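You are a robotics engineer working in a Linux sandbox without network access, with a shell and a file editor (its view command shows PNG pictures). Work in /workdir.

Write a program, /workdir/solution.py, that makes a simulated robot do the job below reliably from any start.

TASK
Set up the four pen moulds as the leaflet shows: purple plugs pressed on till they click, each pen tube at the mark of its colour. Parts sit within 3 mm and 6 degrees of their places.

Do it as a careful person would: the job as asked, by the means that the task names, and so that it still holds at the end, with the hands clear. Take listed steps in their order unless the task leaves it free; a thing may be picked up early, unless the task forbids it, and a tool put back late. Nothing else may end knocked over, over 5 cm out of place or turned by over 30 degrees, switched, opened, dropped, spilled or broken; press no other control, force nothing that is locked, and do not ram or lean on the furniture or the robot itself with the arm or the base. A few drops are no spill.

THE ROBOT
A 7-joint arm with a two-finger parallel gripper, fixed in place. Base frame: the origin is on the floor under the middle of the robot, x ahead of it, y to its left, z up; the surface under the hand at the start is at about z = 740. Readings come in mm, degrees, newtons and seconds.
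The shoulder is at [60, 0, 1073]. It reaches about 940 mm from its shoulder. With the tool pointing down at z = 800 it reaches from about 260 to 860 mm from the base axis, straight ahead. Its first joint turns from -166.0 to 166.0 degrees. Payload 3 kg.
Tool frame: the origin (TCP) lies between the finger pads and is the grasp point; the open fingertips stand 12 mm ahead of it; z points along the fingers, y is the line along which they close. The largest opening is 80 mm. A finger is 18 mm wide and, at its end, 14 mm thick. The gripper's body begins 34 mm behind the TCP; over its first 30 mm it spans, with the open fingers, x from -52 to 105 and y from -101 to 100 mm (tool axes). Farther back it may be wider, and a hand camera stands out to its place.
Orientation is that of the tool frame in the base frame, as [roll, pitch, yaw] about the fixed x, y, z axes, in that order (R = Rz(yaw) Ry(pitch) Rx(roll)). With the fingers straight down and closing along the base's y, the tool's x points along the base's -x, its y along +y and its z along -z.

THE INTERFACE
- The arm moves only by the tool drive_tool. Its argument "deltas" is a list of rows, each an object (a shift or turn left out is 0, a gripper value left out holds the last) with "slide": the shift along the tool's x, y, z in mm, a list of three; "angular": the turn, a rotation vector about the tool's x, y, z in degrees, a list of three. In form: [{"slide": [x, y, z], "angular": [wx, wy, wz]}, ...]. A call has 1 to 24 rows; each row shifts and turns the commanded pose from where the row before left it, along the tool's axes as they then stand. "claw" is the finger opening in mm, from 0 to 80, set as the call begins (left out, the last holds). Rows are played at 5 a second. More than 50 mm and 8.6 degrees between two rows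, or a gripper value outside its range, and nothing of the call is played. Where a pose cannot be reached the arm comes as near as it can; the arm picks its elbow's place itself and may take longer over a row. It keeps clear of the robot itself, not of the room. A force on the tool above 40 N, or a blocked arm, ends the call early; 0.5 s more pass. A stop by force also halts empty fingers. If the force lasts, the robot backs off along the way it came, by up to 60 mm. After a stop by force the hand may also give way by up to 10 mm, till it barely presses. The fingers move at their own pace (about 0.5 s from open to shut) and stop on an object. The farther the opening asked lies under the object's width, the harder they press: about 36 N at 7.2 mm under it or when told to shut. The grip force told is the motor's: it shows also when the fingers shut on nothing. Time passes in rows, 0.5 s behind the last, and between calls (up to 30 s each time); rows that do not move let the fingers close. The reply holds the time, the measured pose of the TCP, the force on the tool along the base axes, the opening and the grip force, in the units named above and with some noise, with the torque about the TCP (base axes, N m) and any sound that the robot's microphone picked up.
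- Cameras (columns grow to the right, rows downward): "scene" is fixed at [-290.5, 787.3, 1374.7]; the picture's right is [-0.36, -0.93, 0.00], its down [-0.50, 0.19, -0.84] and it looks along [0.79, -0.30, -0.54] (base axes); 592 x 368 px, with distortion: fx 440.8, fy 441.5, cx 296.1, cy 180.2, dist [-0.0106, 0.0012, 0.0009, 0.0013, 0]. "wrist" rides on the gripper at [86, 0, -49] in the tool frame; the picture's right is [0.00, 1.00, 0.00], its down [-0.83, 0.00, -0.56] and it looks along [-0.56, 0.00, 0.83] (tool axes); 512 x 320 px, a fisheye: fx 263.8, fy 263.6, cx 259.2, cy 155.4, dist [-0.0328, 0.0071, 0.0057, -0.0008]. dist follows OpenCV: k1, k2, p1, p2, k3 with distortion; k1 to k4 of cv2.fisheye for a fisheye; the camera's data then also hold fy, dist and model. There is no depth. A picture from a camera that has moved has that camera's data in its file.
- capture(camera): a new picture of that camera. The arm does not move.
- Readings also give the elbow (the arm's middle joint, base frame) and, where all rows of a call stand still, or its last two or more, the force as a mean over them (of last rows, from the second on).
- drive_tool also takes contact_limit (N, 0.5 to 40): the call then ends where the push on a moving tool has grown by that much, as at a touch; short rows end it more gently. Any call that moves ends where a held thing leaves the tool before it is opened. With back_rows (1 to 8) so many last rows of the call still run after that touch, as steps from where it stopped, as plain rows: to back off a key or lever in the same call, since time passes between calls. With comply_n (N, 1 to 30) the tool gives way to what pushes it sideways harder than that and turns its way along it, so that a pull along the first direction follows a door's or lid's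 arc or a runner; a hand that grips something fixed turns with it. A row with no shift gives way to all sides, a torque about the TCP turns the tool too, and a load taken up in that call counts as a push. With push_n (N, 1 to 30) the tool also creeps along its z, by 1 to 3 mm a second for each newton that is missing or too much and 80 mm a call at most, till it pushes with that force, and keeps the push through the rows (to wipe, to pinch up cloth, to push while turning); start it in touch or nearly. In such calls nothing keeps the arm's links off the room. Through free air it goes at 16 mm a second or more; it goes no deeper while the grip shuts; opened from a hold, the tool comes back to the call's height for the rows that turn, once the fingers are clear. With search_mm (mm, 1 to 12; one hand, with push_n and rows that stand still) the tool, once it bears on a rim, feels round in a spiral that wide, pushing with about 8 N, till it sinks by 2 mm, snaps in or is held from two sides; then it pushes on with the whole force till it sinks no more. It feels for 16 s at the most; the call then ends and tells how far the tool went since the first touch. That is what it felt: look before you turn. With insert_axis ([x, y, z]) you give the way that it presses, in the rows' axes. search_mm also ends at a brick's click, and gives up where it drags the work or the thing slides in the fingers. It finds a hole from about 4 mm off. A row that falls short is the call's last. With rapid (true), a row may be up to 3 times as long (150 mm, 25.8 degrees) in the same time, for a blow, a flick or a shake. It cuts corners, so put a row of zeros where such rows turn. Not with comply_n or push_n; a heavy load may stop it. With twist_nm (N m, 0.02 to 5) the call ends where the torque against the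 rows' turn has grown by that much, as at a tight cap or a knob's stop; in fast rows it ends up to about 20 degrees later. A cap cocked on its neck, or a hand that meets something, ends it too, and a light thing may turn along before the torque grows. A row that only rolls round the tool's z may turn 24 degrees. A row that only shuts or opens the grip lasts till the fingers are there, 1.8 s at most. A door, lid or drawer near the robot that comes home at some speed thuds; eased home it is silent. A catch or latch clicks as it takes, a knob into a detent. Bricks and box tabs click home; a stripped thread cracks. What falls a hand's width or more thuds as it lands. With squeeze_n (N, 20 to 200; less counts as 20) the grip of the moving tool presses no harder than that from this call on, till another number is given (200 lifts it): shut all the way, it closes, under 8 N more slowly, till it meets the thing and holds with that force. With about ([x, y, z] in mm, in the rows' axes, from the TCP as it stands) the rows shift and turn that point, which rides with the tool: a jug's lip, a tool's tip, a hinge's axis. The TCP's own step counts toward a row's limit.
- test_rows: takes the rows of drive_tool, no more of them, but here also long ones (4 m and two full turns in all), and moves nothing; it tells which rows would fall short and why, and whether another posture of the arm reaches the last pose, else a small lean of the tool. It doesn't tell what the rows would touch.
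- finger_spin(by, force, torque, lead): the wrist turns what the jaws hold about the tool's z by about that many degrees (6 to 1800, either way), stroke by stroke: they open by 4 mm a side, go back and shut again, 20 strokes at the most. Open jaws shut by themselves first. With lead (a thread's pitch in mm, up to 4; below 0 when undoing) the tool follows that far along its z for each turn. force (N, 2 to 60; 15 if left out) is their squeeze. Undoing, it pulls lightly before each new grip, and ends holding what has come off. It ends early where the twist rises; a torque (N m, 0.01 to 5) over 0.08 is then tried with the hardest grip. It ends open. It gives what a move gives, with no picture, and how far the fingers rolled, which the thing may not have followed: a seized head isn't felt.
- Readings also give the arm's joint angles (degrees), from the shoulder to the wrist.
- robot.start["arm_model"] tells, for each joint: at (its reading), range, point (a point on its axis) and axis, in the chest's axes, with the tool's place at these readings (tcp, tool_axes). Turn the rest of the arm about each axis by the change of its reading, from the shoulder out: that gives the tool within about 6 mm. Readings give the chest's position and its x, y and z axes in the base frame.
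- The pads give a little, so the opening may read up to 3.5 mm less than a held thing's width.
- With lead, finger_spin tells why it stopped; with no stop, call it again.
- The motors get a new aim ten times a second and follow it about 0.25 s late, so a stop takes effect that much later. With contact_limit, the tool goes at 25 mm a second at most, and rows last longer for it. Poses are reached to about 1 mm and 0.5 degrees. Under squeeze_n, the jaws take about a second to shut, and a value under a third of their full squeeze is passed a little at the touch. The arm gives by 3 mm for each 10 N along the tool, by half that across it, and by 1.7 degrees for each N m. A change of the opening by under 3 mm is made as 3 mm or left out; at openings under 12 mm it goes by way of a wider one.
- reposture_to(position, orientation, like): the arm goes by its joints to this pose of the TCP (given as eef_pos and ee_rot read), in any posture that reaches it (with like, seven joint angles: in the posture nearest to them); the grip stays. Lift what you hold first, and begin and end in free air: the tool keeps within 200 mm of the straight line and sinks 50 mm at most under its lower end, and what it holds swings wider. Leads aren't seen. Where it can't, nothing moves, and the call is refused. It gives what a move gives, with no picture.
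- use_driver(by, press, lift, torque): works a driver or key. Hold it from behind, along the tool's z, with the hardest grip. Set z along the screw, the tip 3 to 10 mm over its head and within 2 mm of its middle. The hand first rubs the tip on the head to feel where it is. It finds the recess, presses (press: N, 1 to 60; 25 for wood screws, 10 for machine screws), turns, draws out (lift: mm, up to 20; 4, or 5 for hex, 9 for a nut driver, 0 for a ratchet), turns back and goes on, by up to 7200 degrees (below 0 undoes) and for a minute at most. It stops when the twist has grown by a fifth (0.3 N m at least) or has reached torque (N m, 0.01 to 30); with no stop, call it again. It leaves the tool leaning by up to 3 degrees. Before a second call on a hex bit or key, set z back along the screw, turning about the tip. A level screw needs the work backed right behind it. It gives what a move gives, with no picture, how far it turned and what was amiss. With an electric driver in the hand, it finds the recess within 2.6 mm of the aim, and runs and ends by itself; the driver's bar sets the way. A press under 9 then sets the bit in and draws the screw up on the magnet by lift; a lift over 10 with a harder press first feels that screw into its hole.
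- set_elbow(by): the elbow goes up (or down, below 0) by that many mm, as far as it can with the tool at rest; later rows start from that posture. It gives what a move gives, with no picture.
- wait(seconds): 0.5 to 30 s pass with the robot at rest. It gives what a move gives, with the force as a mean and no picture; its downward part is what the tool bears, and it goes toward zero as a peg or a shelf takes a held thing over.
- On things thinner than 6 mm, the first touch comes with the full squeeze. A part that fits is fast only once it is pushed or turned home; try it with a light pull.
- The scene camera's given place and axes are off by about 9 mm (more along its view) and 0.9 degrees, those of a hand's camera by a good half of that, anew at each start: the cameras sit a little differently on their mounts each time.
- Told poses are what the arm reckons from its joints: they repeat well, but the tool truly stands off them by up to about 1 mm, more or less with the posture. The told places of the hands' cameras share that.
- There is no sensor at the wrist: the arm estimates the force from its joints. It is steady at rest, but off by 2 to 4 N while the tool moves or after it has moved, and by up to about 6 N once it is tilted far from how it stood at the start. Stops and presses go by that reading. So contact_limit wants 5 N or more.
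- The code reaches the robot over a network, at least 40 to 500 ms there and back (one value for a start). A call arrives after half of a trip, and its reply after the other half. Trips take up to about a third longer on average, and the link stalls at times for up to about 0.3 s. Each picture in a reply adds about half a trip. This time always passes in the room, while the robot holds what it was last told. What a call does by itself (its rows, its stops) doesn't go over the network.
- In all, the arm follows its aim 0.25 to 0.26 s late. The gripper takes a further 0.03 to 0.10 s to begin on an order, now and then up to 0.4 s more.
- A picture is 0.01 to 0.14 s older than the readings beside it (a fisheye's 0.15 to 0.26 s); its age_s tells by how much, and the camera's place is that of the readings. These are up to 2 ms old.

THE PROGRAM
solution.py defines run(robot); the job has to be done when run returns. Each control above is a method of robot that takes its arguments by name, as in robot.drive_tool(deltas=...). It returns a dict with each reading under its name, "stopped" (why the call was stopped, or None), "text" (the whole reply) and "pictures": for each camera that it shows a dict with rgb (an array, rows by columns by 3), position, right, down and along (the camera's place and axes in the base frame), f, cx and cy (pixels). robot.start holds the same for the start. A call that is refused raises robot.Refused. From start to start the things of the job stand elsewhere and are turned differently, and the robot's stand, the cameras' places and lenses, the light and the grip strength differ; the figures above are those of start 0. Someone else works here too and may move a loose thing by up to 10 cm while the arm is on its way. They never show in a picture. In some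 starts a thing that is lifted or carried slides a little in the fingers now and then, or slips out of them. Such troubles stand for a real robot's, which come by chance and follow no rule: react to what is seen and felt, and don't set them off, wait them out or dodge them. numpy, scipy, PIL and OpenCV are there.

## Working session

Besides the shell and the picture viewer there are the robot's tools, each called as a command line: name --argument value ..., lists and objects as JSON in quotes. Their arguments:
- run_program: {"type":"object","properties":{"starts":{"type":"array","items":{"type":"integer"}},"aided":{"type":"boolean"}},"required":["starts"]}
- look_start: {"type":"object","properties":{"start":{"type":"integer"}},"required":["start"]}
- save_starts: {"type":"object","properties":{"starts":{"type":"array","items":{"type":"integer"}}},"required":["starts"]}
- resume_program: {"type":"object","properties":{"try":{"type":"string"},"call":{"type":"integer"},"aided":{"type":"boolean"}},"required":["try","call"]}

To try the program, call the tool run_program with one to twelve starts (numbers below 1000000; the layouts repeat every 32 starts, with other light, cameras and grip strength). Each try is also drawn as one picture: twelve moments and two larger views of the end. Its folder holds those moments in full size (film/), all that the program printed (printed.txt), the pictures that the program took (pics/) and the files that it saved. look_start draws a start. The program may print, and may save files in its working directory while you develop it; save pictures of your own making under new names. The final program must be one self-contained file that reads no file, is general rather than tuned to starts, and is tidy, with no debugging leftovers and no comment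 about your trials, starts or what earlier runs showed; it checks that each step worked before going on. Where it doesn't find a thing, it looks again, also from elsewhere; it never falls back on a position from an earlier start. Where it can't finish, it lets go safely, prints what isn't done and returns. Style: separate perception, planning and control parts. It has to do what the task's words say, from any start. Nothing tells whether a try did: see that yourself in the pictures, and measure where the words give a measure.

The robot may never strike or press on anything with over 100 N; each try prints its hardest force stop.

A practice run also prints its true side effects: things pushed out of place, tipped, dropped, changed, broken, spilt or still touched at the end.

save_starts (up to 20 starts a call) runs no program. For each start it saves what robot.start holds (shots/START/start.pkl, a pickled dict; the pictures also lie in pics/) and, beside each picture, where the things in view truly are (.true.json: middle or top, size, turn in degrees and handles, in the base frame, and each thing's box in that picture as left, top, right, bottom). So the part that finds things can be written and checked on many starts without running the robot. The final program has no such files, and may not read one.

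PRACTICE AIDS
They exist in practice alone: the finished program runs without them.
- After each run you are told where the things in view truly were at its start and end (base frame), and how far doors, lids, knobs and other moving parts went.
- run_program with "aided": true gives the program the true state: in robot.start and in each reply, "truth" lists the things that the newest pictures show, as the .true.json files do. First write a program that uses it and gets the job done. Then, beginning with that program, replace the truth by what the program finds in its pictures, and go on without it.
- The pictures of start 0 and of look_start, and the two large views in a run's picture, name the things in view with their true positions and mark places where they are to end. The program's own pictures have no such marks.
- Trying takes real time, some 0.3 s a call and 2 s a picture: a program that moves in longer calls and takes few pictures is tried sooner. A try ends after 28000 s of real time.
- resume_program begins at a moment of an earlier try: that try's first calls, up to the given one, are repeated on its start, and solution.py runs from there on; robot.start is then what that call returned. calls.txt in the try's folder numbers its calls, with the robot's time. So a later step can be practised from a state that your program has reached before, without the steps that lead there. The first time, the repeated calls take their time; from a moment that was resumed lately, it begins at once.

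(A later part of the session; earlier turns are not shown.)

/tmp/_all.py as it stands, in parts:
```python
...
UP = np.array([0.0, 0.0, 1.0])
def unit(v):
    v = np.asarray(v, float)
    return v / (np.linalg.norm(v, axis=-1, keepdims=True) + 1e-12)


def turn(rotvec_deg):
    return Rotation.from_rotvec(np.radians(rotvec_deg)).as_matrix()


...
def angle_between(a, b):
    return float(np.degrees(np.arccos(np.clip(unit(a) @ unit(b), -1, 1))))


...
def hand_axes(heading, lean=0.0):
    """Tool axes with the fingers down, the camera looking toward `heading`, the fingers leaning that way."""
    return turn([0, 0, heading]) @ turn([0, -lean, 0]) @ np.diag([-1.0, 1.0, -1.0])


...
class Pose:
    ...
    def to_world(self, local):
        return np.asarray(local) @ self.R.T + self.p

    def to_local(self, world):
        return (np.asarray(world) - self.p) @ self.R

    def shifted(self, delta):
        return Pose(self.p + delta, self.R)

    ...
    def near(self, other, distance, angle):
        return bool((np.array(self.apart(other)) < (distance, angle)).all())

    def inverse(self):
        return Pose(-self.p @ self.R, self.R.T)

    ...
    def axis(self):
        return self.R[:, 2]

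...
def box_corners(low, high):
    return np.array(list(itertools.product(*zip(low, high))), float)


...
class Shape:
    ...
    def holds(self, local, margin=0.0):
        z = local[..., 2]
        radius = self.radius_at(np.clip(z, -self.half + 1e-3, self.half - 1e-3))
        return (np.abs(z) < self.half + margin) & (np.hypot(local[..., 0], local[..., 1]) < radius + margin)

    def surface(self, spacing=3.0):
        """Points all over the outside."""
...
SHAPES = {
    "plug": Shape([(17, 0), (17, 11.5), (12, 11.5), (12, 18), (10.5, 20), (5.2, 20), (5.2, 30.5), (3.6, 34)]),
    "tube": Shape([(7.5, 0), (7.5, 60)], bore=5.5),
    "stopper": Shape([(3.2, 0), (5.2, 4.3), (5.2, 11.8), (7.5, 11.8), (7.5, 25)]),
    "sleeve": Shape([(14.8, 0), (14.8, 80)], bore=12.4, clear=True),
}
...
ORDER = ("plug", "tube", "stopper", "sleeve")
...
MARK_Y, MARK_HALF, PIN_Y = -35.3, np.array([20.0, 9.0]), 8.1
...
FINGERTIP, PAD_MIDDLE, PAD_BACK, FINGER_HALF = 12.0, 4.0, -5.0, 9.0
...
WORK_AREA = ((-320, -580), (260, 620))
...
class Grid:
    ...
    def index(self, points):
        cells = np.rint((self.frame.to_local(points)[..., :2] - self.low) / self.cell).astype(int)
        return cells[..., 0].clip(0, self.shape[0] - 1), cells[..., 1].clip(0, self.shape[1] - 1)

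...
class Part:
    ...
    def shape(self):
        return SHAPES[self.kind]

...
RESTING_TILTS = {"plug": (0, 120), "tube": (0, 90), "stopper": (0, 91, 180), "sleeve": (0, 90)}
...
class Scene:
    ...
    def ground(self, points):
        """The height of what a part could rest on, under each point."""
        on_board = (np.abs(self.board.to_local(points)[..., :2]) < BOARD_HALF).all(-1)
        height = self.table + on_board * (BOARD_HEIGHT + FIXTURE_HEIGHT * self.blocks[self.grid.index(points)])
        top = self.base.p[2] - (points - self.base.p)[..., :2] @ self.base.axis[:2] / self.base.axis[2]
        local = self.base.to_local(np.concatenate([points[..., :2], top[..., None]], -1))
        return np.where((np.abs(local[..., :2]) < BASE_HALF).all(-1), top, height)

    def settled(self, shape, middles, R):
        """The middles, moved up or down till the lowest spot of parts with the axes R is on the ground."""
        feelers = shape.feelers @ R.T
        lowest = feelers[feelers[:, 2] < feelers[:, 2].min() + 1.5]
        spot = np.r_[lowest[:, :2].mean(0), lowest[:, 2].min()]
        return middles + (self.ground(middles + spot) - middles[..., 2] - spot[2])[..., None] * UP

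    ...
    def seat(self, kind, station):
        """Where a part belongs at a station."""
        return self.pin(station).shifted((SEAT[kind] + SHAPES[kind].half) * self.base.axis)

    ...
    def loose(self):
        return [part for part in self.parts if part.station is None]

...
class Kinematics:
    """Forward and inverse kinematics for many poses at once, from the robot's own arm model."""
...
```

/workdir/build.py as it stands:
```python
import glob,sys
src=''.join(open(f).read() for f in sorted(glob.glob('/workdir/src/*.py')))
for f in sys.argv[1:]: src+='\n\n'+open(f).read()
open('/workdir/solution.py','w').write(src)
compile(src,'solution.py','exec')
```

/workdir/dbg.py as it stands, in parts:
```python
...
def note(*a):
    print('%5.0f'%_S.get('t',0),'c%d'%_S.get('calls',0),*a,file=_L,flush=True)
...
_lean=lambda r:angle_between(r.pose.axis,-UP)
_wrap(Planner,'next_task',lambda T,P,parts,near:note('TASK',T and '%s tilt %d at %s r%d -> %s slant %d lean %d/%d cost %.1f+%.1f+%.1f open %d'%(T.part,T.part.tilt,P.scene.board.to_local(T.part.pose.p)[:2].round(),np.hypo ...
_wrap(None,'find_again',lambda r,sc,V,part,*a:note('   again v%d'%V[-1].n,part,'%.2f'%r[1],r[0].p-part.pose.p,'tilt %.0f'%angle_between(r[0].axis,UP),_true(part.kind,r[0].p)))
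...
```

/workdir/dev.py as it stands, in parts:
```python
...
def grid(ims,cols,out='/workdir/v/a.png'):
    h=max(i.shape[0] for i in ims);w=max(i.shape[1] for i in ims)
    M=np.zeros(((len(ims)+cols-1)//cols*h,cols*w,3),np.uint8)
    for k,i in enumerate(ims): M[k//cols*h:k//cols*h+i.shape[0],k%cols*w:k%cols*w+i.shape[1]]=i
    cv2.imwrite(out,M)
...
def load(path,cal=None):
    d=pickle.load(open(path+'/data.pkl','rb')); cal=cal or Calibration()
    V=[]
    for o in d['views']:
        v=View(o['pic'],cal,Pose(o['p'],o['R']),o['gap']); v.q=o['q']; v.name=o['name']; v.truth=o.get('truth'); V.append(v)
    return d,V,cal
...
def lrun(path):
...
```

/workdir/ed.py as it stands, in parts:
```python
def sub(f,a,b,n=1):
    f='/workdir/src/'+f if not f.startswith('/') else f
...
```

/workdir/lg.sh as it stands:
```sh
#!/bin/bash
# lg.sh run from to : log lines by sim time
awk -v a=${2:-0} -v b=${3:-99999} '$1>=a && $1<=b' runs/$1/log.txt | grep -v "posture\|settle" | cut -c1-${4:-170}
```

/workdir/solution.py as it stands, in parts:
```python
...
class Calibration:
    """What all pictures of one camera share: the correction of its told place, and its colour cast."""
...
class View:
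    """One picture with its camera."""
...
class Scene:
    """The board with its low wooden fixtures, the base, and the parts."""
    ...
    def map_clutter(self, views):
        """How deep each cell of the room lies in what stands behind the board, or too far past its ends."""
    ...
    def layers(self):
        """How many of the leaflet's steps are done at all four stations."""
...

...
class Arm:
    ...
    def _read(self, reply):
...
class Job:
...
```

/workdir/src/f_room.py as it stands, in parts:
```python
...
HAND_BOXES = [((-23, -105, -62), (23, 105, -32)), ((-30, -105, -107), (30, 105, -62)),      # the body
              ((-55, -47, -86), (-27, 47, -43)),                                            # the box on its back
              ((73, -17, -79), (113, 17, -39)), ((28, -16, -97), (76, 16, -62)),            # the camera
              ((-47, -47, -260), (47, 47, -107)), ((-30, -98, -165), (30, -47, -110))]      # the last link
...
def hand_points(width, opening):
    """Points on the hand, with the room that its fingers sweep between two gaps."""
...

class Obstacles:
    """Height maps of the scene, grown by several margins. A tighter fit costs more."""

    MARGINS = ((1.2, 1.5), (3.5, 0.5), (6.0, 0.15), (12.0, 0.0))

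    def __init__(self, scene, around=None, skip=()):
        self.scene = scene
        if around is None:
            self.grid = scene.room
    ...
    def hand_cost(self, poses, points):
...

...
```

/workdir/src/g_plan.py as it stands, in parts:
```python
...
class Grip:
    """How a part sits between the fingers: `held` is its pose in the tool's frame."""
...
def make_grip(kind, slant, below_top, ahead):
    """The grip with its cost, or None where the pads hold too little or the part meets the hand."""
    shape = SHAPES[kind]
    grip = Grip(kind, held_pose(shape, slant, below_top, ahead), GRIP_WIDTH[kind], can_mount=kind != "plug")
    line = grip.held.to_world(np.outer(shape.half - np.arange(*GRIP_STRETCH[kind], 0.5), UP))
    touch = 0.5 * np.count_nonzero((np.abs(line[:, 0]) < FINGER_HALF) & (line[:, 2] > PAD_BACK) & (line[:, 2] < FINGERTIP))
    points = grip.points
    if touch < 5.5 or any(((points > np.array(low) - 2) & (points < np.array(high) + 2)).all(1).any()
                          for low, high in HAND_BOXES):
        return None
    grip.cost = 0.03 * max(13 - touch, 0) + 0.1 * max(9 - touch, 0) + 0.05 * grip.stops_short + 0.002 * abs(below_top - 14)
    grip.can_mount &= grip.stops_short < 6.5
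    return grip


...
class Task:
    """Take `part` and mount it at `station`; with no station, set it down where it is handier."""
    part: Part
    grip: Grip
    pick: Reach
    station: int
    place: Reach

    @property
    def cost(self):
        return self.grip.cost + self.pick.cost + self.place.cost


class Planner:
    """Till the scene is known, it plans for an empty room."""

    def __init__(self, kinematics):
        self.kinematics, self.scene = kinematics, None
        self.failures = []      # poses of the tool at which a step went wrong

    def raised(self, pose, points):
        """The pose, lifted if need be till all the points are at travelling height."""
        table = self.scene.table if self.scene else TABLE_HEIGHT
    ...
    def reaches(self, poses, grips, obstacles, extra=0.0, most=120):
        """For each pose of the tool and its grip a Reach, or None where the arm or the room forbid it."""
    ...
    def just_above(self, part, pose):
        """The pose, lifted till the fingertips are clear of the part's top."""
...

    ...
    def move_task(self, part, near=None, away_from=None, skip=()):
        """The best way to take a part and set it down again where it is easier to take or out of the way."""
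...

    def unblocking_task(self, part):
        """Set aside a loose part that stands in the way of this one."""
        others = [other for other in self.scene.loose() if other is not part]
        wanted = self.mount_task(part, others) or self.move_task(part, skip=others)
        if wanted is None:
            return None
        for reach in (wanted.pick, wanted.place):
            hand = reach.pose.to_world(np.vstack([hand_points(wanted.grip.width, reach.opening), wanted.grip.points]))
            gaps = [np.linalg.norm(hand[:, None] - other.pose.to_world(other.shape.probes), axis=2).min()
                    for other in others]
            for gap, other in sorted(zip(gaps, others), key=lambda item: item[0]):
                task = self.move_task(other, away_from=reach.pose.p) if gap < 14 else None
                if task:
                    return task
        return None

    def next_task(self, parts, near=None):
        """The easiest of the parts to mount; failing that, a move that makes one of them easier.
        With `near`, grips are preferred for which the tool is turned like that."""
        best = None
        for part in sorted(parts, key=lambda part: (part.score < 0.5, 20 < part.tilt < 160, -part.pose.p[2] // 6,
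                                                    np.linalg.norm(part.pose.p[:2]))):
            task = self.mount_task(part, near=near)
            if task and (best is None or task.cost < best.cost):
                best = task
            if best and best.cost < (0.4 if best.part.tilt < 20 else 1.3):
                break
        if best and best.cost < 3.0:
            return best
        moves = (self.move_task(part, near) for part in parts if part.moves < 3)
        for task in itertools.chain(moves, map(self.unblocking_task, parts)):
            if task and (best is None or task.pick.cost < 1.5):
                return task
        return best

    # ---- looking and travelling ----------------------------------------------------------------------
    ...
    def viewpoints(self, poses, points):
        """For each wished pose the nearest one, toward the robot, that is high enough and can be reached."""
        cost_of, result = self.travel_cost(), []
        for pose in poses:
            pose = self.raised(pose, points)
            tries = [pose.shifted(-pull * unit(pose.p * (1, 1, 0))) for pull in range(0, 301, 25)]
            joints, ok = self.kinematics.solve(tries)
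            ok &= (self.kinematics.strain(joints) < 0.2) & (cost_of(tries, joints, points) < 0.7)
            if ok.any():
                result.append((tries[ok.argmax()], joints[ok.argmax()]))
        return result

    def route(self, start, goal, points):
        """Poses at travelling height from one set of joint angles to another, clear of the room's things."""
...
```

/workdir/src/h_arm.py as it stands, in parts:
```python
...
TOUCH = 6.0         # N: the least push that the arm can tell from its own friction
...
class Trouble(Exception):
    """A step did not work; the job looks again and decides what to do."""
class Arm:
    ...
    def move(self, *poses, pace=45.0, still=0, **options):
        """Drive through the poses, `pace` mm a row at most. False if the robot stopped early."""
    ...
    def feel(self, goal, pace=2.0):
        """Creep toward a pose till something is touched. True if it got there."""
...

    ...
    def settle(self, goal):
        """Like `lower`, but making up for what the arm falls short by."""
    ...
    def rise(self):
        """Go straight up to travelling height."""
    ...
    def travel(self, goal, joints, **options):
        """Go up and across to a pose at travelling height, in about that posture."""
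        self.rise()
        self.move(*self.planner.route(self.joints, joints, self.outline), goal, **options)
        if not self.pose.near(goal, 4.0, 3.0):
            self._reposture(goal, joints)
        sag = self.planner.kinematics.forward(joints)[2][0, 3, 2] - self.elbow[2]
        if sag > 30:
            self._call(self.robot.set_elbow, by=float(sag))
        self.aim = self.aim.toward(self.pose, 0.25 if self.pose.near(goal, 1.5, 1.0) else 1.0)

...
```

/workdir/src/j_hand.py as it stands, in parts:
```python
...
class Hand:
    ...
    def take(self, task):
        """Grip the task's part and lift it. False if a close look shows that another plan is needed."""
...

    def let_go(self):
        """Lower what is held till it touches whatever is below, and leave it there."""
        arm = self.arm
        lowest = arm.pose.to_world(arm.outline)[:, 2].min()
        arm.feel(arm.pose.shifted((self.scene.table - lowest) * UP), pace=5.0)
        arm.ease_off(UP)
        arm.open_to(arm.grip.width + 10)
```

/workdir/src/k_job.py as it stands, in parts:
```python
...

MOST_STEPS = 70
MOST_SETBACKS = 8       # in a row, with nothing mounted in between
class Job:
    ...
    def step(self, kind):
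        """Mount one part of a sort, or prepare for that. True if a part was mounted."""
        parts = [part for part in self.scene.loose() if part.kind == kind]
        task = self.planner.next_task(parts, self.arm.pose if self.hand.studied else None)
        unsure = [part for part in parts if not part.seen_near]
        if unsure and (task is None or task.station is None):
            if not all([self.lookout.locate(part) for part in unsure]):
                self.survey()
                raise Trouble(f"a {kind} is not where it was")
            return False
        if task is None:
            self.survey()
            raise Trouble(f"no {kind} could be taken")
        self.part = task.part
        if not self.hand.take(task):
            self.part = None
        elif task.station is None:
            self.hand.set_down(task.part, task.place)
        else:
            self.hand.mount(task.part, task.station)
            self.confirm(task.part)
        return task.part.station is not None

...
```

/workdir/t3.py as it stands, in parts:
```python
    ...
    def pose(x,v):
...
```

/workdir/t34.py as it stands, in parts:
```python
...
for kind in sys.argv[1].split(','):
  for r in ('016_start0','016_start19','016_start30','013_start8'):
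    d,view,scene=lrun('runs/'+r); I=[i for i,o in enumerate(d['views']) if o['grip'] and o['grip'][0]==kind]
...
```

```bash
cd /workdir && cat > p1.py <<'E'
from ed import *
sub('g_plan.py','''    """Take `part` and mount it at `station`; with no station, set it down where it is handier."""
    part: Part
    grip: Grip
    pick: Reach
    station: int
    place: Reach

    @property
    def cost(self):
        return self.grip.cost + self.pick.cost + self.place.cost
''','''    """Take `part` and mount it at `station`; with no station, set it down where it is handier."""
    part: Part
    grip: Grip
    pick: Reach
    station: int
    place: Reach

    @property
    def cost(self):
        return self.grip.cost + self.pick.cost + self.place.cost


@dataclass
class Nudge:
    """Push `part` over the ground by `shift`, with the outside of the fingers."""
    part: Part
    start: Reach
    shift: np.ndarray
    cost: float
    station = None
''')
sub('g_plan.py','''    def unblocking_task(self, part):''','''    def nudges(self, part, heading, obstacles):
        """The best way to push a part toward a heading, for each of several lengths that there is room for."""
        way, side = turn(heading * UP).T[:2]
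        body, poses, extra = part.shape.feelers @ part.pose.R.T, [], []
        for turned, lean, aside in itertools.product((0, 90, 180, 270), (0, -20, 20), (0, -4, 4)):
            R = hand_axes(heading + turned, lean)
            tips = box_corners((-FINGER_HALF, -19, PAD_BACK), (FINGER_HALF, 19, FINGERTIP)) @ R.T
            p = part.pose.p + ((body @ way).min() - (tips @ way).max() - 4) * way + aside * side
            lowest = max(self.scene.ground(p + tips).max(), part.pose.p[2] + body[:, 2].min()) + 2.5
            if lowest < part.pose.p[2] + 0.3 * part.shape.radius:
                poses.append(Pose(np.r_[p[:2], lowest - tips[:, 2].min()], R))
                extra.append(abs(aside) / 20 + abs(lean) / 100)
        grips = [Grip(part.kind, pose.inverse() @ part.pose, 0.0) for pose in poses]
        starts = [start for grip, start in zip(grips, self.reaches(poses, grips, obstacles, np.array(extra)))
                  if start and not meets_hand(grip.points)] if poses else []
        shifts = np.outer(np.arange(5, 121, 5), way)
        core = part.pose.to_world(0.75 * part.shape.probes / (1, 1, 0.75)) + shifts[:, None]
        blocked = np.where(np.isfinite(obstacles.cost(core)), 0, np.inf)
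        best = {}
        for start in sorted(starts, key=lambda start: start.cost)[:6]:
            costs = obstacles.hand_cost([start.pose.shifted(shift) for shift in shifts], hand_points(0.0, start.opening))
            for i, cost in enumerate(start.cost + np.maximum.accumulate(costs + blocked)):
                if i in (2, 4, 9, 15, 23) and cost < (best[i].cost if i in best else np.inf):
                    best[i] = Nudge(part, start, shifts[i], cost)
        return list(best.values())

    def nudging_task(self, part):
        """Push a part that the hand cannot get round to where it can, or at least away from the moulds."""
        scene, obstacles = self.scene, Obstacles(self.scene, part.pose.p, [part])
        rolls = part.shape.bore and 45 < part.tilt < 135
        first = np.degrees(np.arctan2(part.pose.axis[1], part.pose.axis[0])) if rolls else scene.base.heading
        options = [nudge for heading in first + np.arange(0, 360, 90 if rolls else 45)
                   for nudge in self.nudges(part, heading, obstacles)]
        best = None
        for nudge in sorted(options, key=lambda nudge: nudge.cost + np.linalg.norm(nudge.shift) / 200):
            end = part.pose.shifted(nudge.shift)
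            end.p = scene.settled(part.shape, end.p, end.R)
            place = scene.board.to_local(end.p)[:2]
            if best and nudge.cost > best.cost or place[0] < WORK_AREA[0][0] + 70 and nudge.shift @ scene.board.R[:, 0] < 0:
                continue
            gain = np.diff(np.abs(scene.base.to_local([part.pose.p, end.p])[:, 1] - PIN_Y))[0]
            picks = self.picks(Part(part.kind, end, part.colour), [part])
            nudge.cost += np.linalg.norm(nudge.shift) / 200 + 0.6 * (abs(end.p[2] - part.pose.p[2]) > 3)
            nudge.cost += picks[0][1].cost if picks else 6 - gain / 30
            if (picks or gain > 10) and (best is None or nudge.cost < best.cost):
                best = nudge
        return best

    def unblocking_task(self, part):''')
sub('g_plan.py','''                task = self.move_task(other, away_from=reach.pose.p) if gap < 14 else None
                if task:''','''                task = gap < 14 and (self.move_task(other, away_from=reach.pose.p) or self.nudging_task(other))
                if task:''')
sub('g_plan.py','''        for task in itertools.chain(moves, map(self.unblocking_task, parts)):
            if task and (best is None or task.pick.cost < 1.5):
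                return task
        return best
''','''        for task in itertools.chain(moves, map(self.unblocking_task, parts)):
            if task and (best is None or isinstance(task, Task) and task.pick.cost < 1.5):
                return task
        return best or next(filter(None, map(self.nudging_task, parts)), None)
''')
sub('g_plan.py','''    points = grip.points
    if touch < 5.5 or any(((points > np.array(low) - 2) & (points < np.array(high) + 2)).all(1).any()
                          for low, high in HAND_BOXES):
        return None''','''    if touch < 5.5 or meets_hand(grip.points):
        return None''')
sub('f_room.py','''class Obstacles:''','''def meets_hand(points):
    """Whether any of the points, in the tool's frame, touches the hand's body."""
    return any(((points > np.array(low) - 2) & (points < np.array(high) + 2)).all(1).any() for low, high in HAND_BOXES)


class Obstacles:''')
sub('g_plan.py','''        """For each wished pose the nearest one, toward the robot, that is high enough and can be reached."""''',
'''        """For each wished pose the nearest one, to or from the robot, that is high enough and can be reached."""''')
sub('g_plan.py','''for pull in range(0, 301, 25)]''','''for pull in (*range(0, 301, 25), -25, -50, -75)]''')
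sub('j_hand.py','''    def let_go(self):''','''    def nudge(self, task):
        """Put the nearly shut fingers down beside a part and push it along."""
        arm, start = self.arm, task.start
        arm.travel(start.above, start.joints, claw=float(start.opening))
        arm.settle(self.planner.just_above(task.part, start.pose))
        arm.feel(start.pose, pace=3.0)
        if not arm.pose.near(start.pose, 3.0, 2.0):
            raise Trouble(f"the fingers do not get down beside the {task.part}")
        way = unit(task.shift)
        arm.move(start.pose.shifted(task.shift + 4 * way), pace=4.0, contact_limit=1.5 * TOUCH)
        task.part.pose = task.part.pose.shifted(arm.pose.p - start.pose.p - 4 * way)
        arm.move(arm.aim.shifted(-3 * way), pace=3.0)
        arm.rise()

    def let_go(self):''')
sub('k_job.py','''        if not self.hand.take(task):
            self.part = None
''','''        if isinstance(task, Nudge):
            self.hand.nudge(task)
        elif not self.hand.take(task):
            self.part = None
''')
sub('k_job.py','MOST_STEPS = 70','MOST_STEPS = 120')
sub('h_arm.py','''self.move(*self.planner.route(self.joints, joints, self.outline), goal, **options)''',
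'''self.move(*self.planner.route(self.joints, joints, self.outline), goal, pace=25.0 if self.grip else 45.0, **options)''')
sub('/workdir/dbg.py','''note('TASK',T and '%s tilt''','''note('TASK',T and ('NUDGE %s by %s cost %.1f'%(T.part,T.shift,T.cost)) if isinstance(T,Nudge) or T is None else '%s tilt''')
E
python3 p1.py && cat > t37.py <<'E'
from dev import *
d,view,scene=lrun('runs/018_start7')
sc=scene(155); P=Planner(Kinematics(d['start'])); P.scene=sc
p=sc.loose()[0]
t=time.time(); T=P.next_task([p]); print(time.time()-t, type(T), T and (sc.base.R.T@T.shift, T.cost, sc.base.to_local(T.start.pose.p), sc.base.R.T@T.start.pose.R))
E
python3 t37.py
```

```text
8.62978982925415 <class 'dev.Nudge'> (array([-49.96,  -1.93,   0.41]), np.float64(0.6325148151212696), array([ 30.09, -94.58,  -7.48]), array([[ 0.04, -1.  , -0.01],
       [-1.  , -0.04,  0.  ],
       [-0.  ,  0.01, -1.  ]]))
```

```bash
cd /workdir && cat > resume.py <<'E'
#!/usr/bin/env python3
"usage: resume.py run view_index  -> builds a solution.py that restores the job's state as it was at that view; prints the call"
import sys,pickle,subprocess
run,i=sys.argv[1],int(sys.argv[2])
d=pickle.load(open('runs/%s/data.pkl'%run,'rb'))
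open('/tmp/_res.py','w').write('''
_d=pickle.load(open('/workdir/runs/%s/data.pkl','rb')); _s=_d['views'][%d]['scene']
_ji=Job.__init__
def _jinit(job,robot):
    now=robot.start; robot.start=_d['start']; _ji(job,robot)
    job.arm._read(robot.wait(seconds=0.5)); job.arm.aim=job.arm.pose
    job.arm.calibration=cal=Calibration(*_d['cal'])
    n=min(j for j,o in enumerate(_d['views']) if o['name']!='tour')
    views=[View(o['pic'],cal,Pose(o['p'],o['R']),o['gap']) for o in _d['views'][:n-8]]
    sc=Scene(Pose(*_s['board']),Pose(*_s['base']),views)
    s0=_d['views'][n]['scene']
    sc.parts=[Part(k,Pose(p,R),c,st,1) for k,c,st,p,R in s0['parts']]; sc.map_clutter(views)
    sc.parts=[Part(k,Pose(p,R),c,st,1) for k,c,st,p,R in _s['parts']]
    job.planner.scene=sc; job.reviewed=sc.layers()
Job.__init__=_jinit
'''%(run,i))
open('/tmp/_both.py','w').write(open('dbg.py').read()+open('/tmp/_res.py').read()+(open(sys.argv[3]).read() if len(sys.argv)>3 else ''))
subprocess.run(['python3','build.py','/tmp/_both.py'])
print('call',d['views'][i]['call'])
E
python3 resume.py 018_start7 152; sed -n 670,690p runs/018_start7/calls.txt | cut -c1-100
```

```text
call 678
670 1312.7 s wait
671 1313.0 s capture
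672 1317.3 s drive_tool
673 1319.1 s set_elbow
674 1320.4 s wait
675 1320.7 s capture
676 1326.2 s drive_tool
677 1327.5 s wait
678 1327.8 s capture
679 1332.5 s drive_tool
680 1333.8 s wait
681 1334.2 s capture
682 1337.8 s drive_tool
683 1339.4 s set_elbow
684 1340.7 s wait
685 1341.0 s capture
686 1348.0 s drive_tool
687 1349.3 s wait
688 1349.6 s capture
689 1351.9 s drive_tool
690 1353.2 s wait
```

resume_program --try "018_start7" --call 678 --aided true

```text
start 7: the program ran to its end; ended at 1499 s after 76 calls; force stops 0; side effects: none; picture: runs/019_start7/film.png
truly, at the start (base frame, mm): pen mould base middle [559.0, -12.0, 766.0], turned 26.0 degrees; pen tube middle [674.0, 387.0, 782.0], turned 132.0 degrees; top stopper middle [537.0, -304.0, 764.0], turned 61.0 degrees; clear sleeve middle [619.0, -337.0, 792.0], turned 67.0 degrees; pen tube middle [531.0, 458.0, 748.0], turned 2.0 degrees; top stopper middle [554.0, -171.0, 764.0], turned -52.0 degrees; clear sleeve middle [627.0, -471.0, 755.0], turned 0.0 degrees; pen tube middle [638.0, 326.0, 782.0], turned -19.0 degrees; top stopper middle [743.0, -139.0, 752.0], turned 127.0 degrees; clear sleeve middle [747.0, -201.0, 755.0], turned 93.0 degrees; pen tube middle [594.0, 321.0, 782.0], turned -90.0 degrees; top stopper middle [517.0, -178.0, 764.0], turned -142.0 degrees; clear sleeve middle [536.0, -358.0, 792.0], turned 51.0 degrees; foot plug middle [492.0, 219.0, 763.0], turned -153.0 degrees; foot plug middle [493.0, 152.0, 764.0], turned -88.0 degrees; foot plug middle [640.0, 246.0, 769.0], turned -151.0 degrees
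truly, at the end (base frame, mm): pen mould base middle [559.0, -12.0, 766.0], turned 26.0 degrees; pen tube middle [471.0, -46.0, 822.0], turned 144.0 degrees; top stopper middle [583.0, 9.0, 855.0], turned -48.0 degrees; clear sleeve middle [471.0, -46.0, 823.0], turned 78.0 degrees; pen tube middle [527.0, -18.0, 822.0], turned 41.0 degrees; top stopper middle [527.0, -18.0, 854.0], turned -41.0 degrees; clear sleeve middle [583.0, 9.0, 824.0], turned 126.0 degrees; pen tube middle [583.0, 9.0, 823.0], turned -6.0 degrees; top stopper middle [639.0, 36.0, 856.0], turned 138.0 degrees; clear sleeve middle [527.0, -18.0, 823.0], turned 131.0 degrees; pen tube middle [639.0, 36.0, 824.0], turned -79.0 degrees; top stopper middle [471.0, -46.0, 853.0], turned -131.0 degrees; clear sleeve middle [639.0, 35.0, 825.0], turned -170.0 degrees; foot plug middle [639.0, 36.0, 791.0], turned 173.0 degrees; foot plug middle [584.0, 9.0, 790.0], turned -97.0 degrees; foot plug middle [528.0, -18.0, 789.0], turned 113.0 degrees
All four moulds are set up.
real 97s cpu 24s sim 1498s calls 76 pics 19
```

```bash
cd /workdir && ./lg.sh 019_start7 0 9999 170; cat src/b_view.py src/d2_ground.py
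```

```text
 1329 c1 TASK NUDGE sleeve by [-44.1 -23.6   0. ] cost 0.5
 1350 c6    elbow 37 [ 20.  19. -33. 121.  12.  58. -10.]
 1356 c11    again v2 sleeve 0.67 [ 0.6 -1.9  0.5] tilt 90 err [-0.8  1.3  0.2] tilt 90
 1356 c11 TASK NUDGE sleeve by [-44.  -23.7   0. ] cost 0.5
 1381 c15    feel [1.  0.5 1.2] F [2.3 4.1 6.6] ang 0.2
 1403 c27    again v5 sleeve 0.63 [-1.8 -8.4 -0.4] tilt 90 err [ 1.6 -1.   1.2] tilt 90
 1403 c27 TASK sleeve tilt 89 at [ -82. -153.] r543 -> 3 slant 60 lean 30/59 cost 0.0+0.2+0.7 open 39
 1418 c33    again v7 sleeve 0.44 [-2.1  2.4 -0.6] tilt 90 err [-0.5  1.4  0.6] tilt 90
 1424 c35    feel [0.2 0.1 0.1] F [-0.7  4.1  3. ] ang 0.1
 1426 c36    gap 28.4
 1437 c41    held v8 0.0 gap 28.4 sleeve true [-0.  -1.3  0.8] tilt 178/0 
 1437 c41    base v8 [ 0.1 -0.1  0.   0.   0.   0.1] 0.97 95
 1440 c44    held v9 0.0 gap 28.4 sleeve true [-0.2 -0.9  0.8] tilt 178/0 
 1440 c44    base v9 [ 0.1 -0.   0.   0.   0.   0.1] 0.97 101
 1442 c45    feel [1.1 0.3 0.3] F [1.2 0.4 1. ] ang 0.1
 1455 c49    feel [-1.2 -0.2  0.2] F [ 1.  -0.9  3.5] ang 0.2
 1460 c53    height v10 sleeve 3 None 1
 1471 c59    base v12 [-0.1  0.  -0.6  0.3 -0.2 -0.1] 0.75 222
 1471 c59    height v12 sleeve 3 -0.9 2
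 1486 c68    base v15 [-0.2 -0.1 -0.1 -0.3 -0.  -0.1] 0.83 451
 1486 c68    height v15 sleeve 0 -1.1 3
 1486 c68    height v15 sleeve 2 -0.5 3
 1486 c68    height v15 sleeve 1 -0.8 3
 1486 c68    height v15 sleeve 3 None 3
 1488 c70    height v16 sleeve 3 None 1
 1498 c76    base v18 [ 0.1  0.1 -0.   0.  -0.   0.1] 0.74 222
 1498 c76    height v18 sleeve 3 -0.9 2


# ======================================================================================================
# Perception: cameras and edge fitting
# ======================================================================================================

@dataclass
class Calibration:
    """What all pictures of one camera share: the correction of its told place, and its colour cast."""
    mount: np.ndarray = field(default_factory=lambda: np.zeros(6))
    white: np.ndarray = field(default_factory=lambda: np.ones(3))


class View:
    """One picture with its camera."""

    def __init__(self, picture, calibration, tool=None, gap=None):
        axes = np.array([picture["right"], picture["down"], picture["along"]], float).T
        self.told = Pose(np.array(picture["position"], float), Rotation.from_matrix(axes).as_matrix())
        self.calibration, self.tool, self.gap = calibration, tool, gap
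        self.focal = np.array([picture["f"], picture.get("fy", picture["f"])], float)
        self.middle = np.array([picture["cx"], picture["cy"]], float)
        self.dist = list(picture.get("dist", [])) + [0.0] * 5
        self.fisheye = picture.get("model") == "fisheye"
        self.rgb = cv2.GaussianBlur(np.asarray(picture["rgb"], np.float32), (0, 0), 0.6)
        self.recalibrate()

    def recalibrate(self):
        self.camera = self.told.nudged(self.calibration.mount)
        self.clear = self._clear_pixels(self.gap)
        self.cache = {}

    def chroma(self):
        """The logarithms of red over green and of blue over green."""
        logs = np.log(self.rgb / self.calibration.white + 4).astype(np.float32)
        return logs[..., 0] - logs[..., 1], logs[..., 2] - logs[..., 1]

    def trust(self, points):
        """The weight of this picture's evidence about points: full from near by, fading with distance."""
        if not self.fisheye:
            return np.ones(np.shape(points)[:-1])
        return 1 / (1 + (((points - self.camera.p) ** 2).sum(-1) / 340 ** 2) ** 3)

    def project(self, points, camera=None):
        q = (camera or self.camera).to_local(points)
        d = self.dist
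        if self.fisheye:
            r = np.hypot(q[..., 0], q[..., 1]) + 1e-9
            t = np.minimum(np.arctan2(r, q[..., 2]), 1.5)
            t2 = t * t
            xy = q[..., :2] * (t * (1 + t2 * (d[0] + t2 * (d[1] + t2 * (d[2] + t2 * d[3])))) / r)[..., None]
        else:
            a, b = (np.clip(q[..., i] / np.maximum(q[..., 2], 1e-3), -1.5, 1.5) for i in (0, 1))
            r2 = a * a + b * b
            k = 1 + r2 * (d[0] + r2 * (d[1] + r2 * d[4]))
            xy = np.stack([a * k + 2 * d[2] * a * b + d[3] * (r2 + 2 * a * a),
                           b * k + 2 * d[3] * a * b + d[2] * (r2 + 2 * b * b)], -1)
        return xy * self.focal + self.middle

    def sample(self, image, pixels):
        """Bilinear values of `image` at pixels of any array shape; zero outside."""
        flat = np.asarray(pixels, np.float32).reshape(-1, 2)
        count = len(flat)
        width = 1024 if count > 1024 else max(count, 1)
        padded = np.zeros((max(-(-count // width), 1) * width, 2), np.float32)
        padded[:count] = flat
        values = cv2.remap(image, padded.reshape(-1, width, 2), None, cv2.INTER_LINEAR)
        return values.reshape((-1,) + image.shape[2:])[:count].reshape(pixels.shape[:-1] + image.shape[2:])

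    def sees(self, points):
        return self.sample(self.clear, self.project(points)) > 0.99

    def rays(self):
        """The direction, in the base frame, in which each pixel of the hand's camera looks."""
        rows, cols = np.mgrid[:self.clear.shape[0], :self.clear.shape[1]]
        xy = (np.dstack([cols, rows]) - self.middle) / self.focal
        angles = np.linspace(0, 1.45, 200)
        radii = self.project(np.c_[np.sin(angles), 0 * angles, np.cos(angles)], Pose(np.zeros(3), np.eye(3)))
        t = np.interp(np.linalg.norm(xy, axis=2), (radii[:, 0] - self.middle[0]) / self.focal[0], angles)
        return np.dstack([unit(xy) * np.sin(t)[..., None], np.cos(t)]) @ self.camera.R.T

    def hide(self, mask):
        """Leave pixels out of all that follows."""
        self.clear = self.clear * ~mask
        self.cache = {}

    def covered_by(self, rays, pose, low, high):
        """The pixels that show a box."""
        eye, local = pose.to_local(self.camera.p), rays @ pose.R + 1e-9
        ends = (np.array(low) - eye) / local, (np.array(high) - eye) / local
        return np.maximum(np.minimum(*ends).max(2), 0) < np.maximum(*ends).min(2)

    def scale_at(self, point):
        """Pixels per mm at a point."""
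        return self.focal[0] / np.linalg.norm(point - self.camera.p)

    def _clear_pixels(self, gap):
        """1 where the picture shows the room: not its rim, not the fingers."""
        height, width = self.rgb.shape[:2]
        clear = np.zeros((height, width), np.float32)
        clear[3:-3, 3:-3] = 1
        if self.fisheye:
            rows, cols = np.mgrid[:height, :width]
            clear[np.hypot(cols - self.middle[0], rows - self.middle[1]) > 1.03 * self.focal[0]] = 0
        if gap is not None:
            spare = 1.5 if self.calibration.mount.any() else 6.0
            for side, (inner, outer, back, front) in itertools.product((-1, 1), ((0, 14, -12, 12), (5, 27, -40, -8))):
                corners = box_corners((-10 - spare, gap / 2 + inner - spare, back),
                                      (10 + spare, gap / 2 + outer + spare, front + spare)) * (1, side, 1)
                hull = cv2.convexHull(self.project(self.tool.to_world(corners)).astype(np.int32))
                cv2.fillConvexPoly(clear, hull, 0)
        return clear


OPPONENT = np.array([[0.58, 0.58, 0.58], [1.0, -1.0, 0.0], [0.58, 0.58, -1.16]], np.float32).T


def find_edges(view, pixels, normals, reach, smooth=0):
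    """The offset along each normal to the strongest colour step nearby, and that step's contrast."""
    steps = np.arange(-reach - 2, reach + 2.01, 0.5)
    strips = view.sample(view.rgb, pixels[:, None] + steps[:, None] * normals[:, None])
    if smooth:
        strips = ndimage.uniform_filter1d(strips, smooth, axis=0, mode="nearest")
    slope = np.linalg.norm(ndimage.gaussian_filter1d(strips @ OPPONENT, 1.2, axis=1, order=1), axis=2) * 2
    peak = np.zeros_like(slope)
    crest = (slope[:, 4:-4] >= slope[:, 3:-5]) & (slope[:, 4:-4] > slope[:, 5:-3])
    peak[:, 4:-4] = slope[:, 4:-4] * crest
    best = (np.sqrt(peak) * np.exp(-0.5 * (steps / (0.8 * reach)) ** 2)).argmax(1).clip(1, len(steps) - 2)
    rows = np.arange(len(pixels))
    a, b, c = slope[rows, best - 1], slope[rows, best], slope[rows, best + 1]
    offset = steps[best] + 0.25 * np.clip((a - c) / (a - 2 * b + c - 1e-6), -2, 2)
    return offset, peak[rows, best] / (strips.mean((1, 2)) + 25)


@dataclass
class Fit:
    x: np.ndarray
    support: float
    count: int
    spread: np.ndarray


def fit_edges(contour, views, sigmas, reaches, camera_of=None, contrast=0.03, smooth=0):
    """Find the parameters that lay a model's contour on the pictures' edges.

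    contour(x, view, full) gives points, tangents and, if `full`, which of them can be seen. `sigmas` is
    the prior on x around zero, `reaches` the search distances in pixels, coarse to fine.
    """
    sigmas = np.asarray(sigmas, float)
    x, free = np.zeros(len(sigmas)), np.flatnonzero(sigmas > 0)
    camera_of = camera_of or (lambda x, view: view.camera)
    fit = Fit(x, 0.0, 0, sigmas)
    for reach in reaches:
        slopes, offsets, weights = [], [], []
        for view in views:
            points, tangents, seen = contour(x, view, True)
            camera = camera_of(x, view)
            pixels = view.project(points, camera)
            seen = seen & (view.sample(view.clear, pixels) > 0.99)
            if seen.sum() < 5:
                continue
            pixels = pixels[seen]
            along = unit(view.project(points[seen] + 0.2 * tangents[seen], camera) - pixels)
            normals = along[:, ::-1] * (1, -1)
            offset, strength = find_edges(view, pixels, normals, reach, smooth)
            moved = [x + 0.02 * np.eye(len(x))[i] for i in free]
            slopes.append(np.stack([((view.project(contour(y, view, False)[0][seen], camera_of(y, view)) - pixels)
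                                     * normals).sum(1) / 0.02 for y in moved], 1))
            offsets.append(offset)
            weights.append(strength ** 2 / (strength ** 2 + contrast ** 2))
        if not slopes:
            return fit
        slopes, offsets, weights = np.vstack(slopes), np.concatenate(offsets), np.concatenate(weights)
        step, scale = np.zeros(len(free)), max(0.35 * reach, 0.5)
        for _ in range(8):
            robust = weights / (1 + ((offsets - slopes @ step) / scale) ** 2) ** 2
            normal = slopes.T @ (slopes * robust[:, None]) + np.diag(sigmas[free] ** -2)
            step = np.linalg.solve(normal, slopes.T @ (robust * offsets) - x[free] / sigmas[free] ** 2)
        x, spread = x.copy(), np.zeros(len(x))
        x[free] += step
        spread[free] = np.sqrt(np.diag(np.linalg.inv(normal)))
        close = np.abs(offsets - slopes @ step) < 0.9
        fit = Fit(x, float((weights * close).mean()), len(offsets), spread)
    return fit


# ======================================================================================================
# Perception: the board and the base
# ======================================================================================================

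def ramp(x, start, end):
    return np.clip((x - start) / (end - start), 0, 1).astype(np.float32)


class Grid:
    """A level raster in the axes of `frame`; rows run along its x, columns along its y."""

    def __init__(self, frame, low, high, cell):
        self.frame, self.low, self.cell = frame, np.array(low, float), cell
        self.xy = np.dstack(np.meshgrid(*(np.arange(a, b, cell) for a, b in zip(low, high)), indexing="ij"))
        self.shape = self.xy.shape[:2]

    def points(self, z=0.0):
        return self.frame.to_world(np.dstack([self.xy, np.full(self.shape, z)]))

    def index(self, points):
        cells = np.rint((self.frame.to_local(points)[..., :2] - self.low) / self.cell).astype(int)
        return cells[..., 0].clip(0, self.shape[0] - 1), cells[..., 1].clip(0, self.shape[1] - 1)

    def gather(self, views, image_of, z=0.0):
        """What the pictures show at height z, near views counting most, and how well each cell is seen."""
        points, total, weight = self.points(z), 0.0, 0.0
        for view in views:
            pixels, image = view.project(points), np.atleast_3d(image_of(view))
            share = (view.sample(view.clear, pixels) * view.trust(points))[..., None]
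            total, weight = total + share * np.atleast_3d(view.sample(image, pixels)), weight + share
        return (total / (weight + 0.02)).astype(np.float32), weight[..., 0].astype(np.float32)


def paints(view):
    """How much each pixel has the colour of a mark or tube (one layer a colour) and of a plug."""
    if "paints" not in view.cache:
        red, blue = view.chroma()
        view.cache["paints"] = np.dstack([
            ramp(red, 0.45, 0.8) * ramp(red + 0.8 * blue, 0.2, 0.5),
            ramp(blue, -0.55, -0.85) * ramp(red + 0.5 * blue, 0.2, 0.0) * ramp(red, -0.15, 0.0),
            ramp(red, -0.25, -0.5) * ramp(blue, 0.0, -0.2),
            ramp(blue - red, 0.45, 0.75) * ramp(red, 0.0, -0.15) * ramp(blue, 0.1, 0.3),
            ramp(red, 0.03, 0.11) * ramp(blue, 0.12, 0.25)])
    return view.cache["paints"]


def find_board(views, height):
    """The dark work board's rough pose: the best place for a dark, cool rectangle on the table."""
    def darkness(view):
        value = np.log((view.rgb[..., 0] + 6) / (view.rgb[..., 2] + 6)) + 0.5 * np.log(view.rgb.mean(2) + 6)
        return np.clip(2 * (np.percentile(value[view.clear > 0], 60) - value), -0.5, 1).astype(np.float32)

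    def box(image, margin):
        size = tuple(int(2 * (half + margin) / grid.cell) | 1 for half in BOARD_HALF[::-1])
        return cv2.boxFilter(image, -1, size, normalize=False, borderType=cv2.BORDER_CONSTANT)

    grid = Grid(Pose(height * UP, np.eye(3)), (-1200, -1200), (1201, 1201), 6.0)
    dark, seen = grid.gather(views, darkness)
    seen = (seen > 0.05).astype(np.float32)
    x, y = grid.xy[..., 0], grid.xy[..., 1]
    best = (-np.inf, None)
    for heading in np.arange(-90, 90, 1.5):
        spin = cv2.getRotationMatrix2D(((grid.shape[0] - 1) / 2,) * 2, -heading, 1)
        value, count = (cv2.warpAffine(image, spin, grid.shape) for image in (dark[..., 0] * seen, seen))
        inner, area = box(value, 0), box(count, 0)
        score = inner / (area + 100) - (box(value, 50) - inner) / (box(count, 50) - area + 100)
        score *= np.minimum(area * grid.cell ** 2 / (2.8 * BOARD_HALF.prod()), 1)
        score[(x < 300) | (x > 950) | (np.abs(y) > 500)] = -np.inf
        cell = np.unravel_index(score.argmax(), score.shape)
        if score[cell] > best[0]:
            best = (score[cell], Pose(height * UP, turn(heading * UP)).nudged(np.r_[grid.xy[cell], np.zeros(4)]))
    return best[1]


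def fit_board(board, views, sigmas=(8, 8, 2, 0, 0, 1.5), reaches=(14, 10, 6, 3, 2, 2)):
    points, tangents = rectangle_edges((0, 0), BOARD_HALF - 0.4, (12, 40), 0.9)
    outward = unit(points * (1 - tangents) * (1, 1, 0))

    def contour(x, view, full):
        side_shows = ((board.to_local(view.camera.p) - points) * outward).sum(1) > 0
        edge = board.nudged(x).to_world(points - np.outer(side_shows, UP) * BOARD_HEIGHT)
        return edge, tangents @ board.R.T, np.linalg.norm(edge - view.camera.p, axis=1) < 420

    fit = fit_edges(contour, views, sigmas, reaches, contrast=0.1)
    return board.nudged(fit.x), fit


def find_base(board, views):
    """The base's rough pose from the row of its four marks, or None."""
    grid = Grid(board, *WORK_AREA, 4.0)
    marks = cv2.blur(grid.gather(views, lambda view: paints(view)[..., :4], BASE_HEIGHT)[0], (5, 5))
    best = (0.12, None)
    for heading in np.arange(0, 360, 3.0):
        R = turn(heading * UP)
        shifts = np.c_[STATION_X, np.full(4, MARK_Y)] @ R[:2, :2].T / grid.cell
        found = np.array([cv2.warpAffine(marks[..., k], np.array([[1, 0, -dy], [0, 1, -dx]]), grid.shape[::-1])
                          for k, (dx, dy) in enumerate(shifts)])
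        score = (np.sort(found, 0)[:3] + 0.01).prod(0) ** (1 / 3)
        cell = np.unravel_index(score.argmax(), score.shape)
        if score[cell] > best[0]:
            best = (score[cell], board @ Pose(np.r_[grid.xy[cell], BASE_HEIGHT], R))
    return best[1]


def calibrate(base, views, side_views):
    """Correct the hand camera's mount and colour cast on the base's marks. Gives the base's pose and fit.

    `views` look straight at the base; `side_views`, which have it off their middle, tell the camera's roll.
    """
    calibration, marks = views[0].calibration, np.c_[STATION_X, np.full(4, MARK_Y), np.zeros(4)]
    sightings = []
    for view, k in itertools.product(views, range(4)):
        where = base.to_world(marks[k])
        _, _, stats, middles = cv2.connectedComponentsWithStats((paints(view)[..., k] > 0.4).astype(np.uint8))
        scale = view.scale_at(where)
        off = np.linalg.norm(middles - view.project(where), axis=1) / scale
        off[np.abs(np.log(stats[:, 4] / (3.2 * MARK_HALF.prod() * scale ** 2))) > 0.8] = np.inf
        if off.min() < 30:
            sightings.append((view, marks[k], middles[off.argmin()]))

    def misses(x):
        pose = base.nudged(x[:6])
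        return np.concatenate([x / (10, 10, 2, 2, 2, 4, 6, 6, 8, 1, 1, 1)] + [
            view.project(pose.to_world(mark), view.told.nudged(calibration.mount + x[6:])) - pixel
            for view, mark, pixel in sightings])

    x = optimize.least_squares(misses, np.zeros(12), loss="soft_l1").x
    calibration.mount += x[6:]
    base = base.nudged(x[:6])
    for chosen in (views, views + side_views):
        base, fit = fit_base(base, chosen, calibrate=True)
        calibration.mount += fit.x[6:]
    for view in views + side_views:
        view.recalibrate()
    calibration.white = white_of(base, views)
    return base, fit


def white_of(base, views):
    """The colour cast of the pictures, read from the base's white top."""
    points = base.to_world([(x, 32, 0) for x in range(-115, 116, 10)])
    colours = np.vstack([view.sample(view.rgb, view.project(points))[view.sees(points)] for view in views])
    colours = colours[colours.max(1) < 245]
    return np.median(colours / colours.mean(1, keepdims=True), 0) if len(colours) else np.ones(3)
```

```bash
cd /workdir && ls runs/018_start5 && nproc && python3 build.py dbg.py && cat > t38.py <<'E'
# offline: random drops near the base; does the planner get them mounted (with predicted outcomes)?
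import os; os.environ['OMP_NUM_THREADS']='1'; os.environ['OPENBLAS_NUM_THREADS']='1'
from dev import *
cv2.setNumThreads(1)
seed0=int(sys.argv[1]); N=int(sys.argv[2])
runs=['018_start3','018_start4','018_start5','018_start6','018_start7','018_start11','016_start0','016_start19','016_start30']
cache={}
def base_scene(r):
    if r not in cache:
        d=pickle.load(open('runs/%s/data.pkl'%r,'rb')); cal=Calibration(*d['cal'])
        n=min(j for j,o in enumerate(d['views']) if o['name']!='tour'); s=d['views'][n]['scene']
        views=[View(o['pic'],cal,Pose(o['p'],o['R']),o['gap']) for o in d['views'][:n-8]]
        sc=Scene(Pose(*s['board']),Pose(*s['base']),views); sc.parts=[Part(k,Pose(p,R),c,st,1) for k,c,st,p,R in s['parts']]; sc.map_clutter(views)
        for v in views: v.cache={}
        cache[r]=(d['start'],sc,s['parts'])
    return cache[r]
for seed in range(seed0,seed0+N):
    rng=np.random.default_rng(seed); r=runs[seed%len(runs)]; start,sc,parts=base_scene(r)
    P=Planner(Kinematics(start)); P.scene=sc
    kind=ORDER[rng.integers(4)]; st=int(rng.integers(4)); L=ORDER.index(kind)
    sc.parts=[Part(k,Pose(p,R),c,None,1) for k,c,_,p,R in parts if ORDER.index(k)>L]
    sc.parts+=[Part(k,sc.seat(k,s),s if k=='tube' else None,s) for k in ORDER[:L+1] for s in range(4) if (k,s)!=(kind,st)]
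    while True:
        tilt=rng.choice({'plug':[0,120,120],'tube':[90],'stopper':[0,91,91,180],'sleeve':[90]}[kind])
        R=turn(rng.uniform(0,360)*UP)@turn([0,tilt,0]); p=sc.base.to_world([rng.uniform(-200,200),rng.uniform(-150,150),0]); S=SHAPES[kind]
        p=sc.settled(S,p,R); part=Part(kind,Pose(p,R),st if kind=='tube' else None,None,1)
        pts=part.pose.to_world(S.surface(3.)); g=sc.ground(pts)
        if (pts[:,2]<g-0.7).any() or any(o.shape.holds(o.pose.to_local(pts),0.5).any() for o in sc.parts): continue
        if abs(sc.ground(p)-pts[:,2].min())>2 or not(WORK_AREA[0][0]<sc.board.to_local(p)[0]<160): continue
        if sc.fixtures[sc.grid.index(pts)].any() and p[2]<sc.board.p[2]+12+S.radius-3: continue
        break
    sc.parts.append(part); b=sc.base.to_local(p); hist=[]; t=time.time()
    for i in range(7):
        T=P.next_task([part])
        if T is None: hist.append('NONE'); break
        if isinstance(T,Nudge):
            hist.append('nudge%d'%np.linalg.norm(T.shift)); q=T.part; e=q.pose.shifted(T.shift); e.p=sc.settled(q.shape,e.p,e.R); q.pose=e
        elif T.station is None:
            q=T.part; hist.append('move' if q is part else 'unblock'); e=T.place.pose@T.grip.held; q.moves+=1
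            tl=angle_between(e.axis,UP); rest=(0 if tl<50 else 120) if q.kind=='plug' else min(RESTING_TILTS[q.kind],key=lambda x:abs(x-tl))
            R2=turn(np.degrees(np.arctan2(e.axis[1],e.axis[0]))*UP)@turn([0,rest,0]); q.pose=Pose(sc.settled(q.shape,e.p,R2),R2)
        else: hist.append('mount%.1f'%T.cost); break
    else: hist.append('LOOP')
    print(seed,r[4:],kind,st,'tilt',tilt,'base xy',b[:2].round(),'z%.0f'%b[2],'hd %d'%np.degrees(np.arctan2(*(sc.base.R.T@R[:,2])[1::-1])),'r%d'%np.hypot(*p[:2]),' '.join(hist),'%.0fs'%(time.time()-t),flush=True)
E
(python3 t38.py 0 200 > v/mc0.txt 2>&1 &) ; sleep 1
```

```text
calls.txt
data.pkl
film
film.png
log.txt
pics
printed.txt
solution.py
2
```

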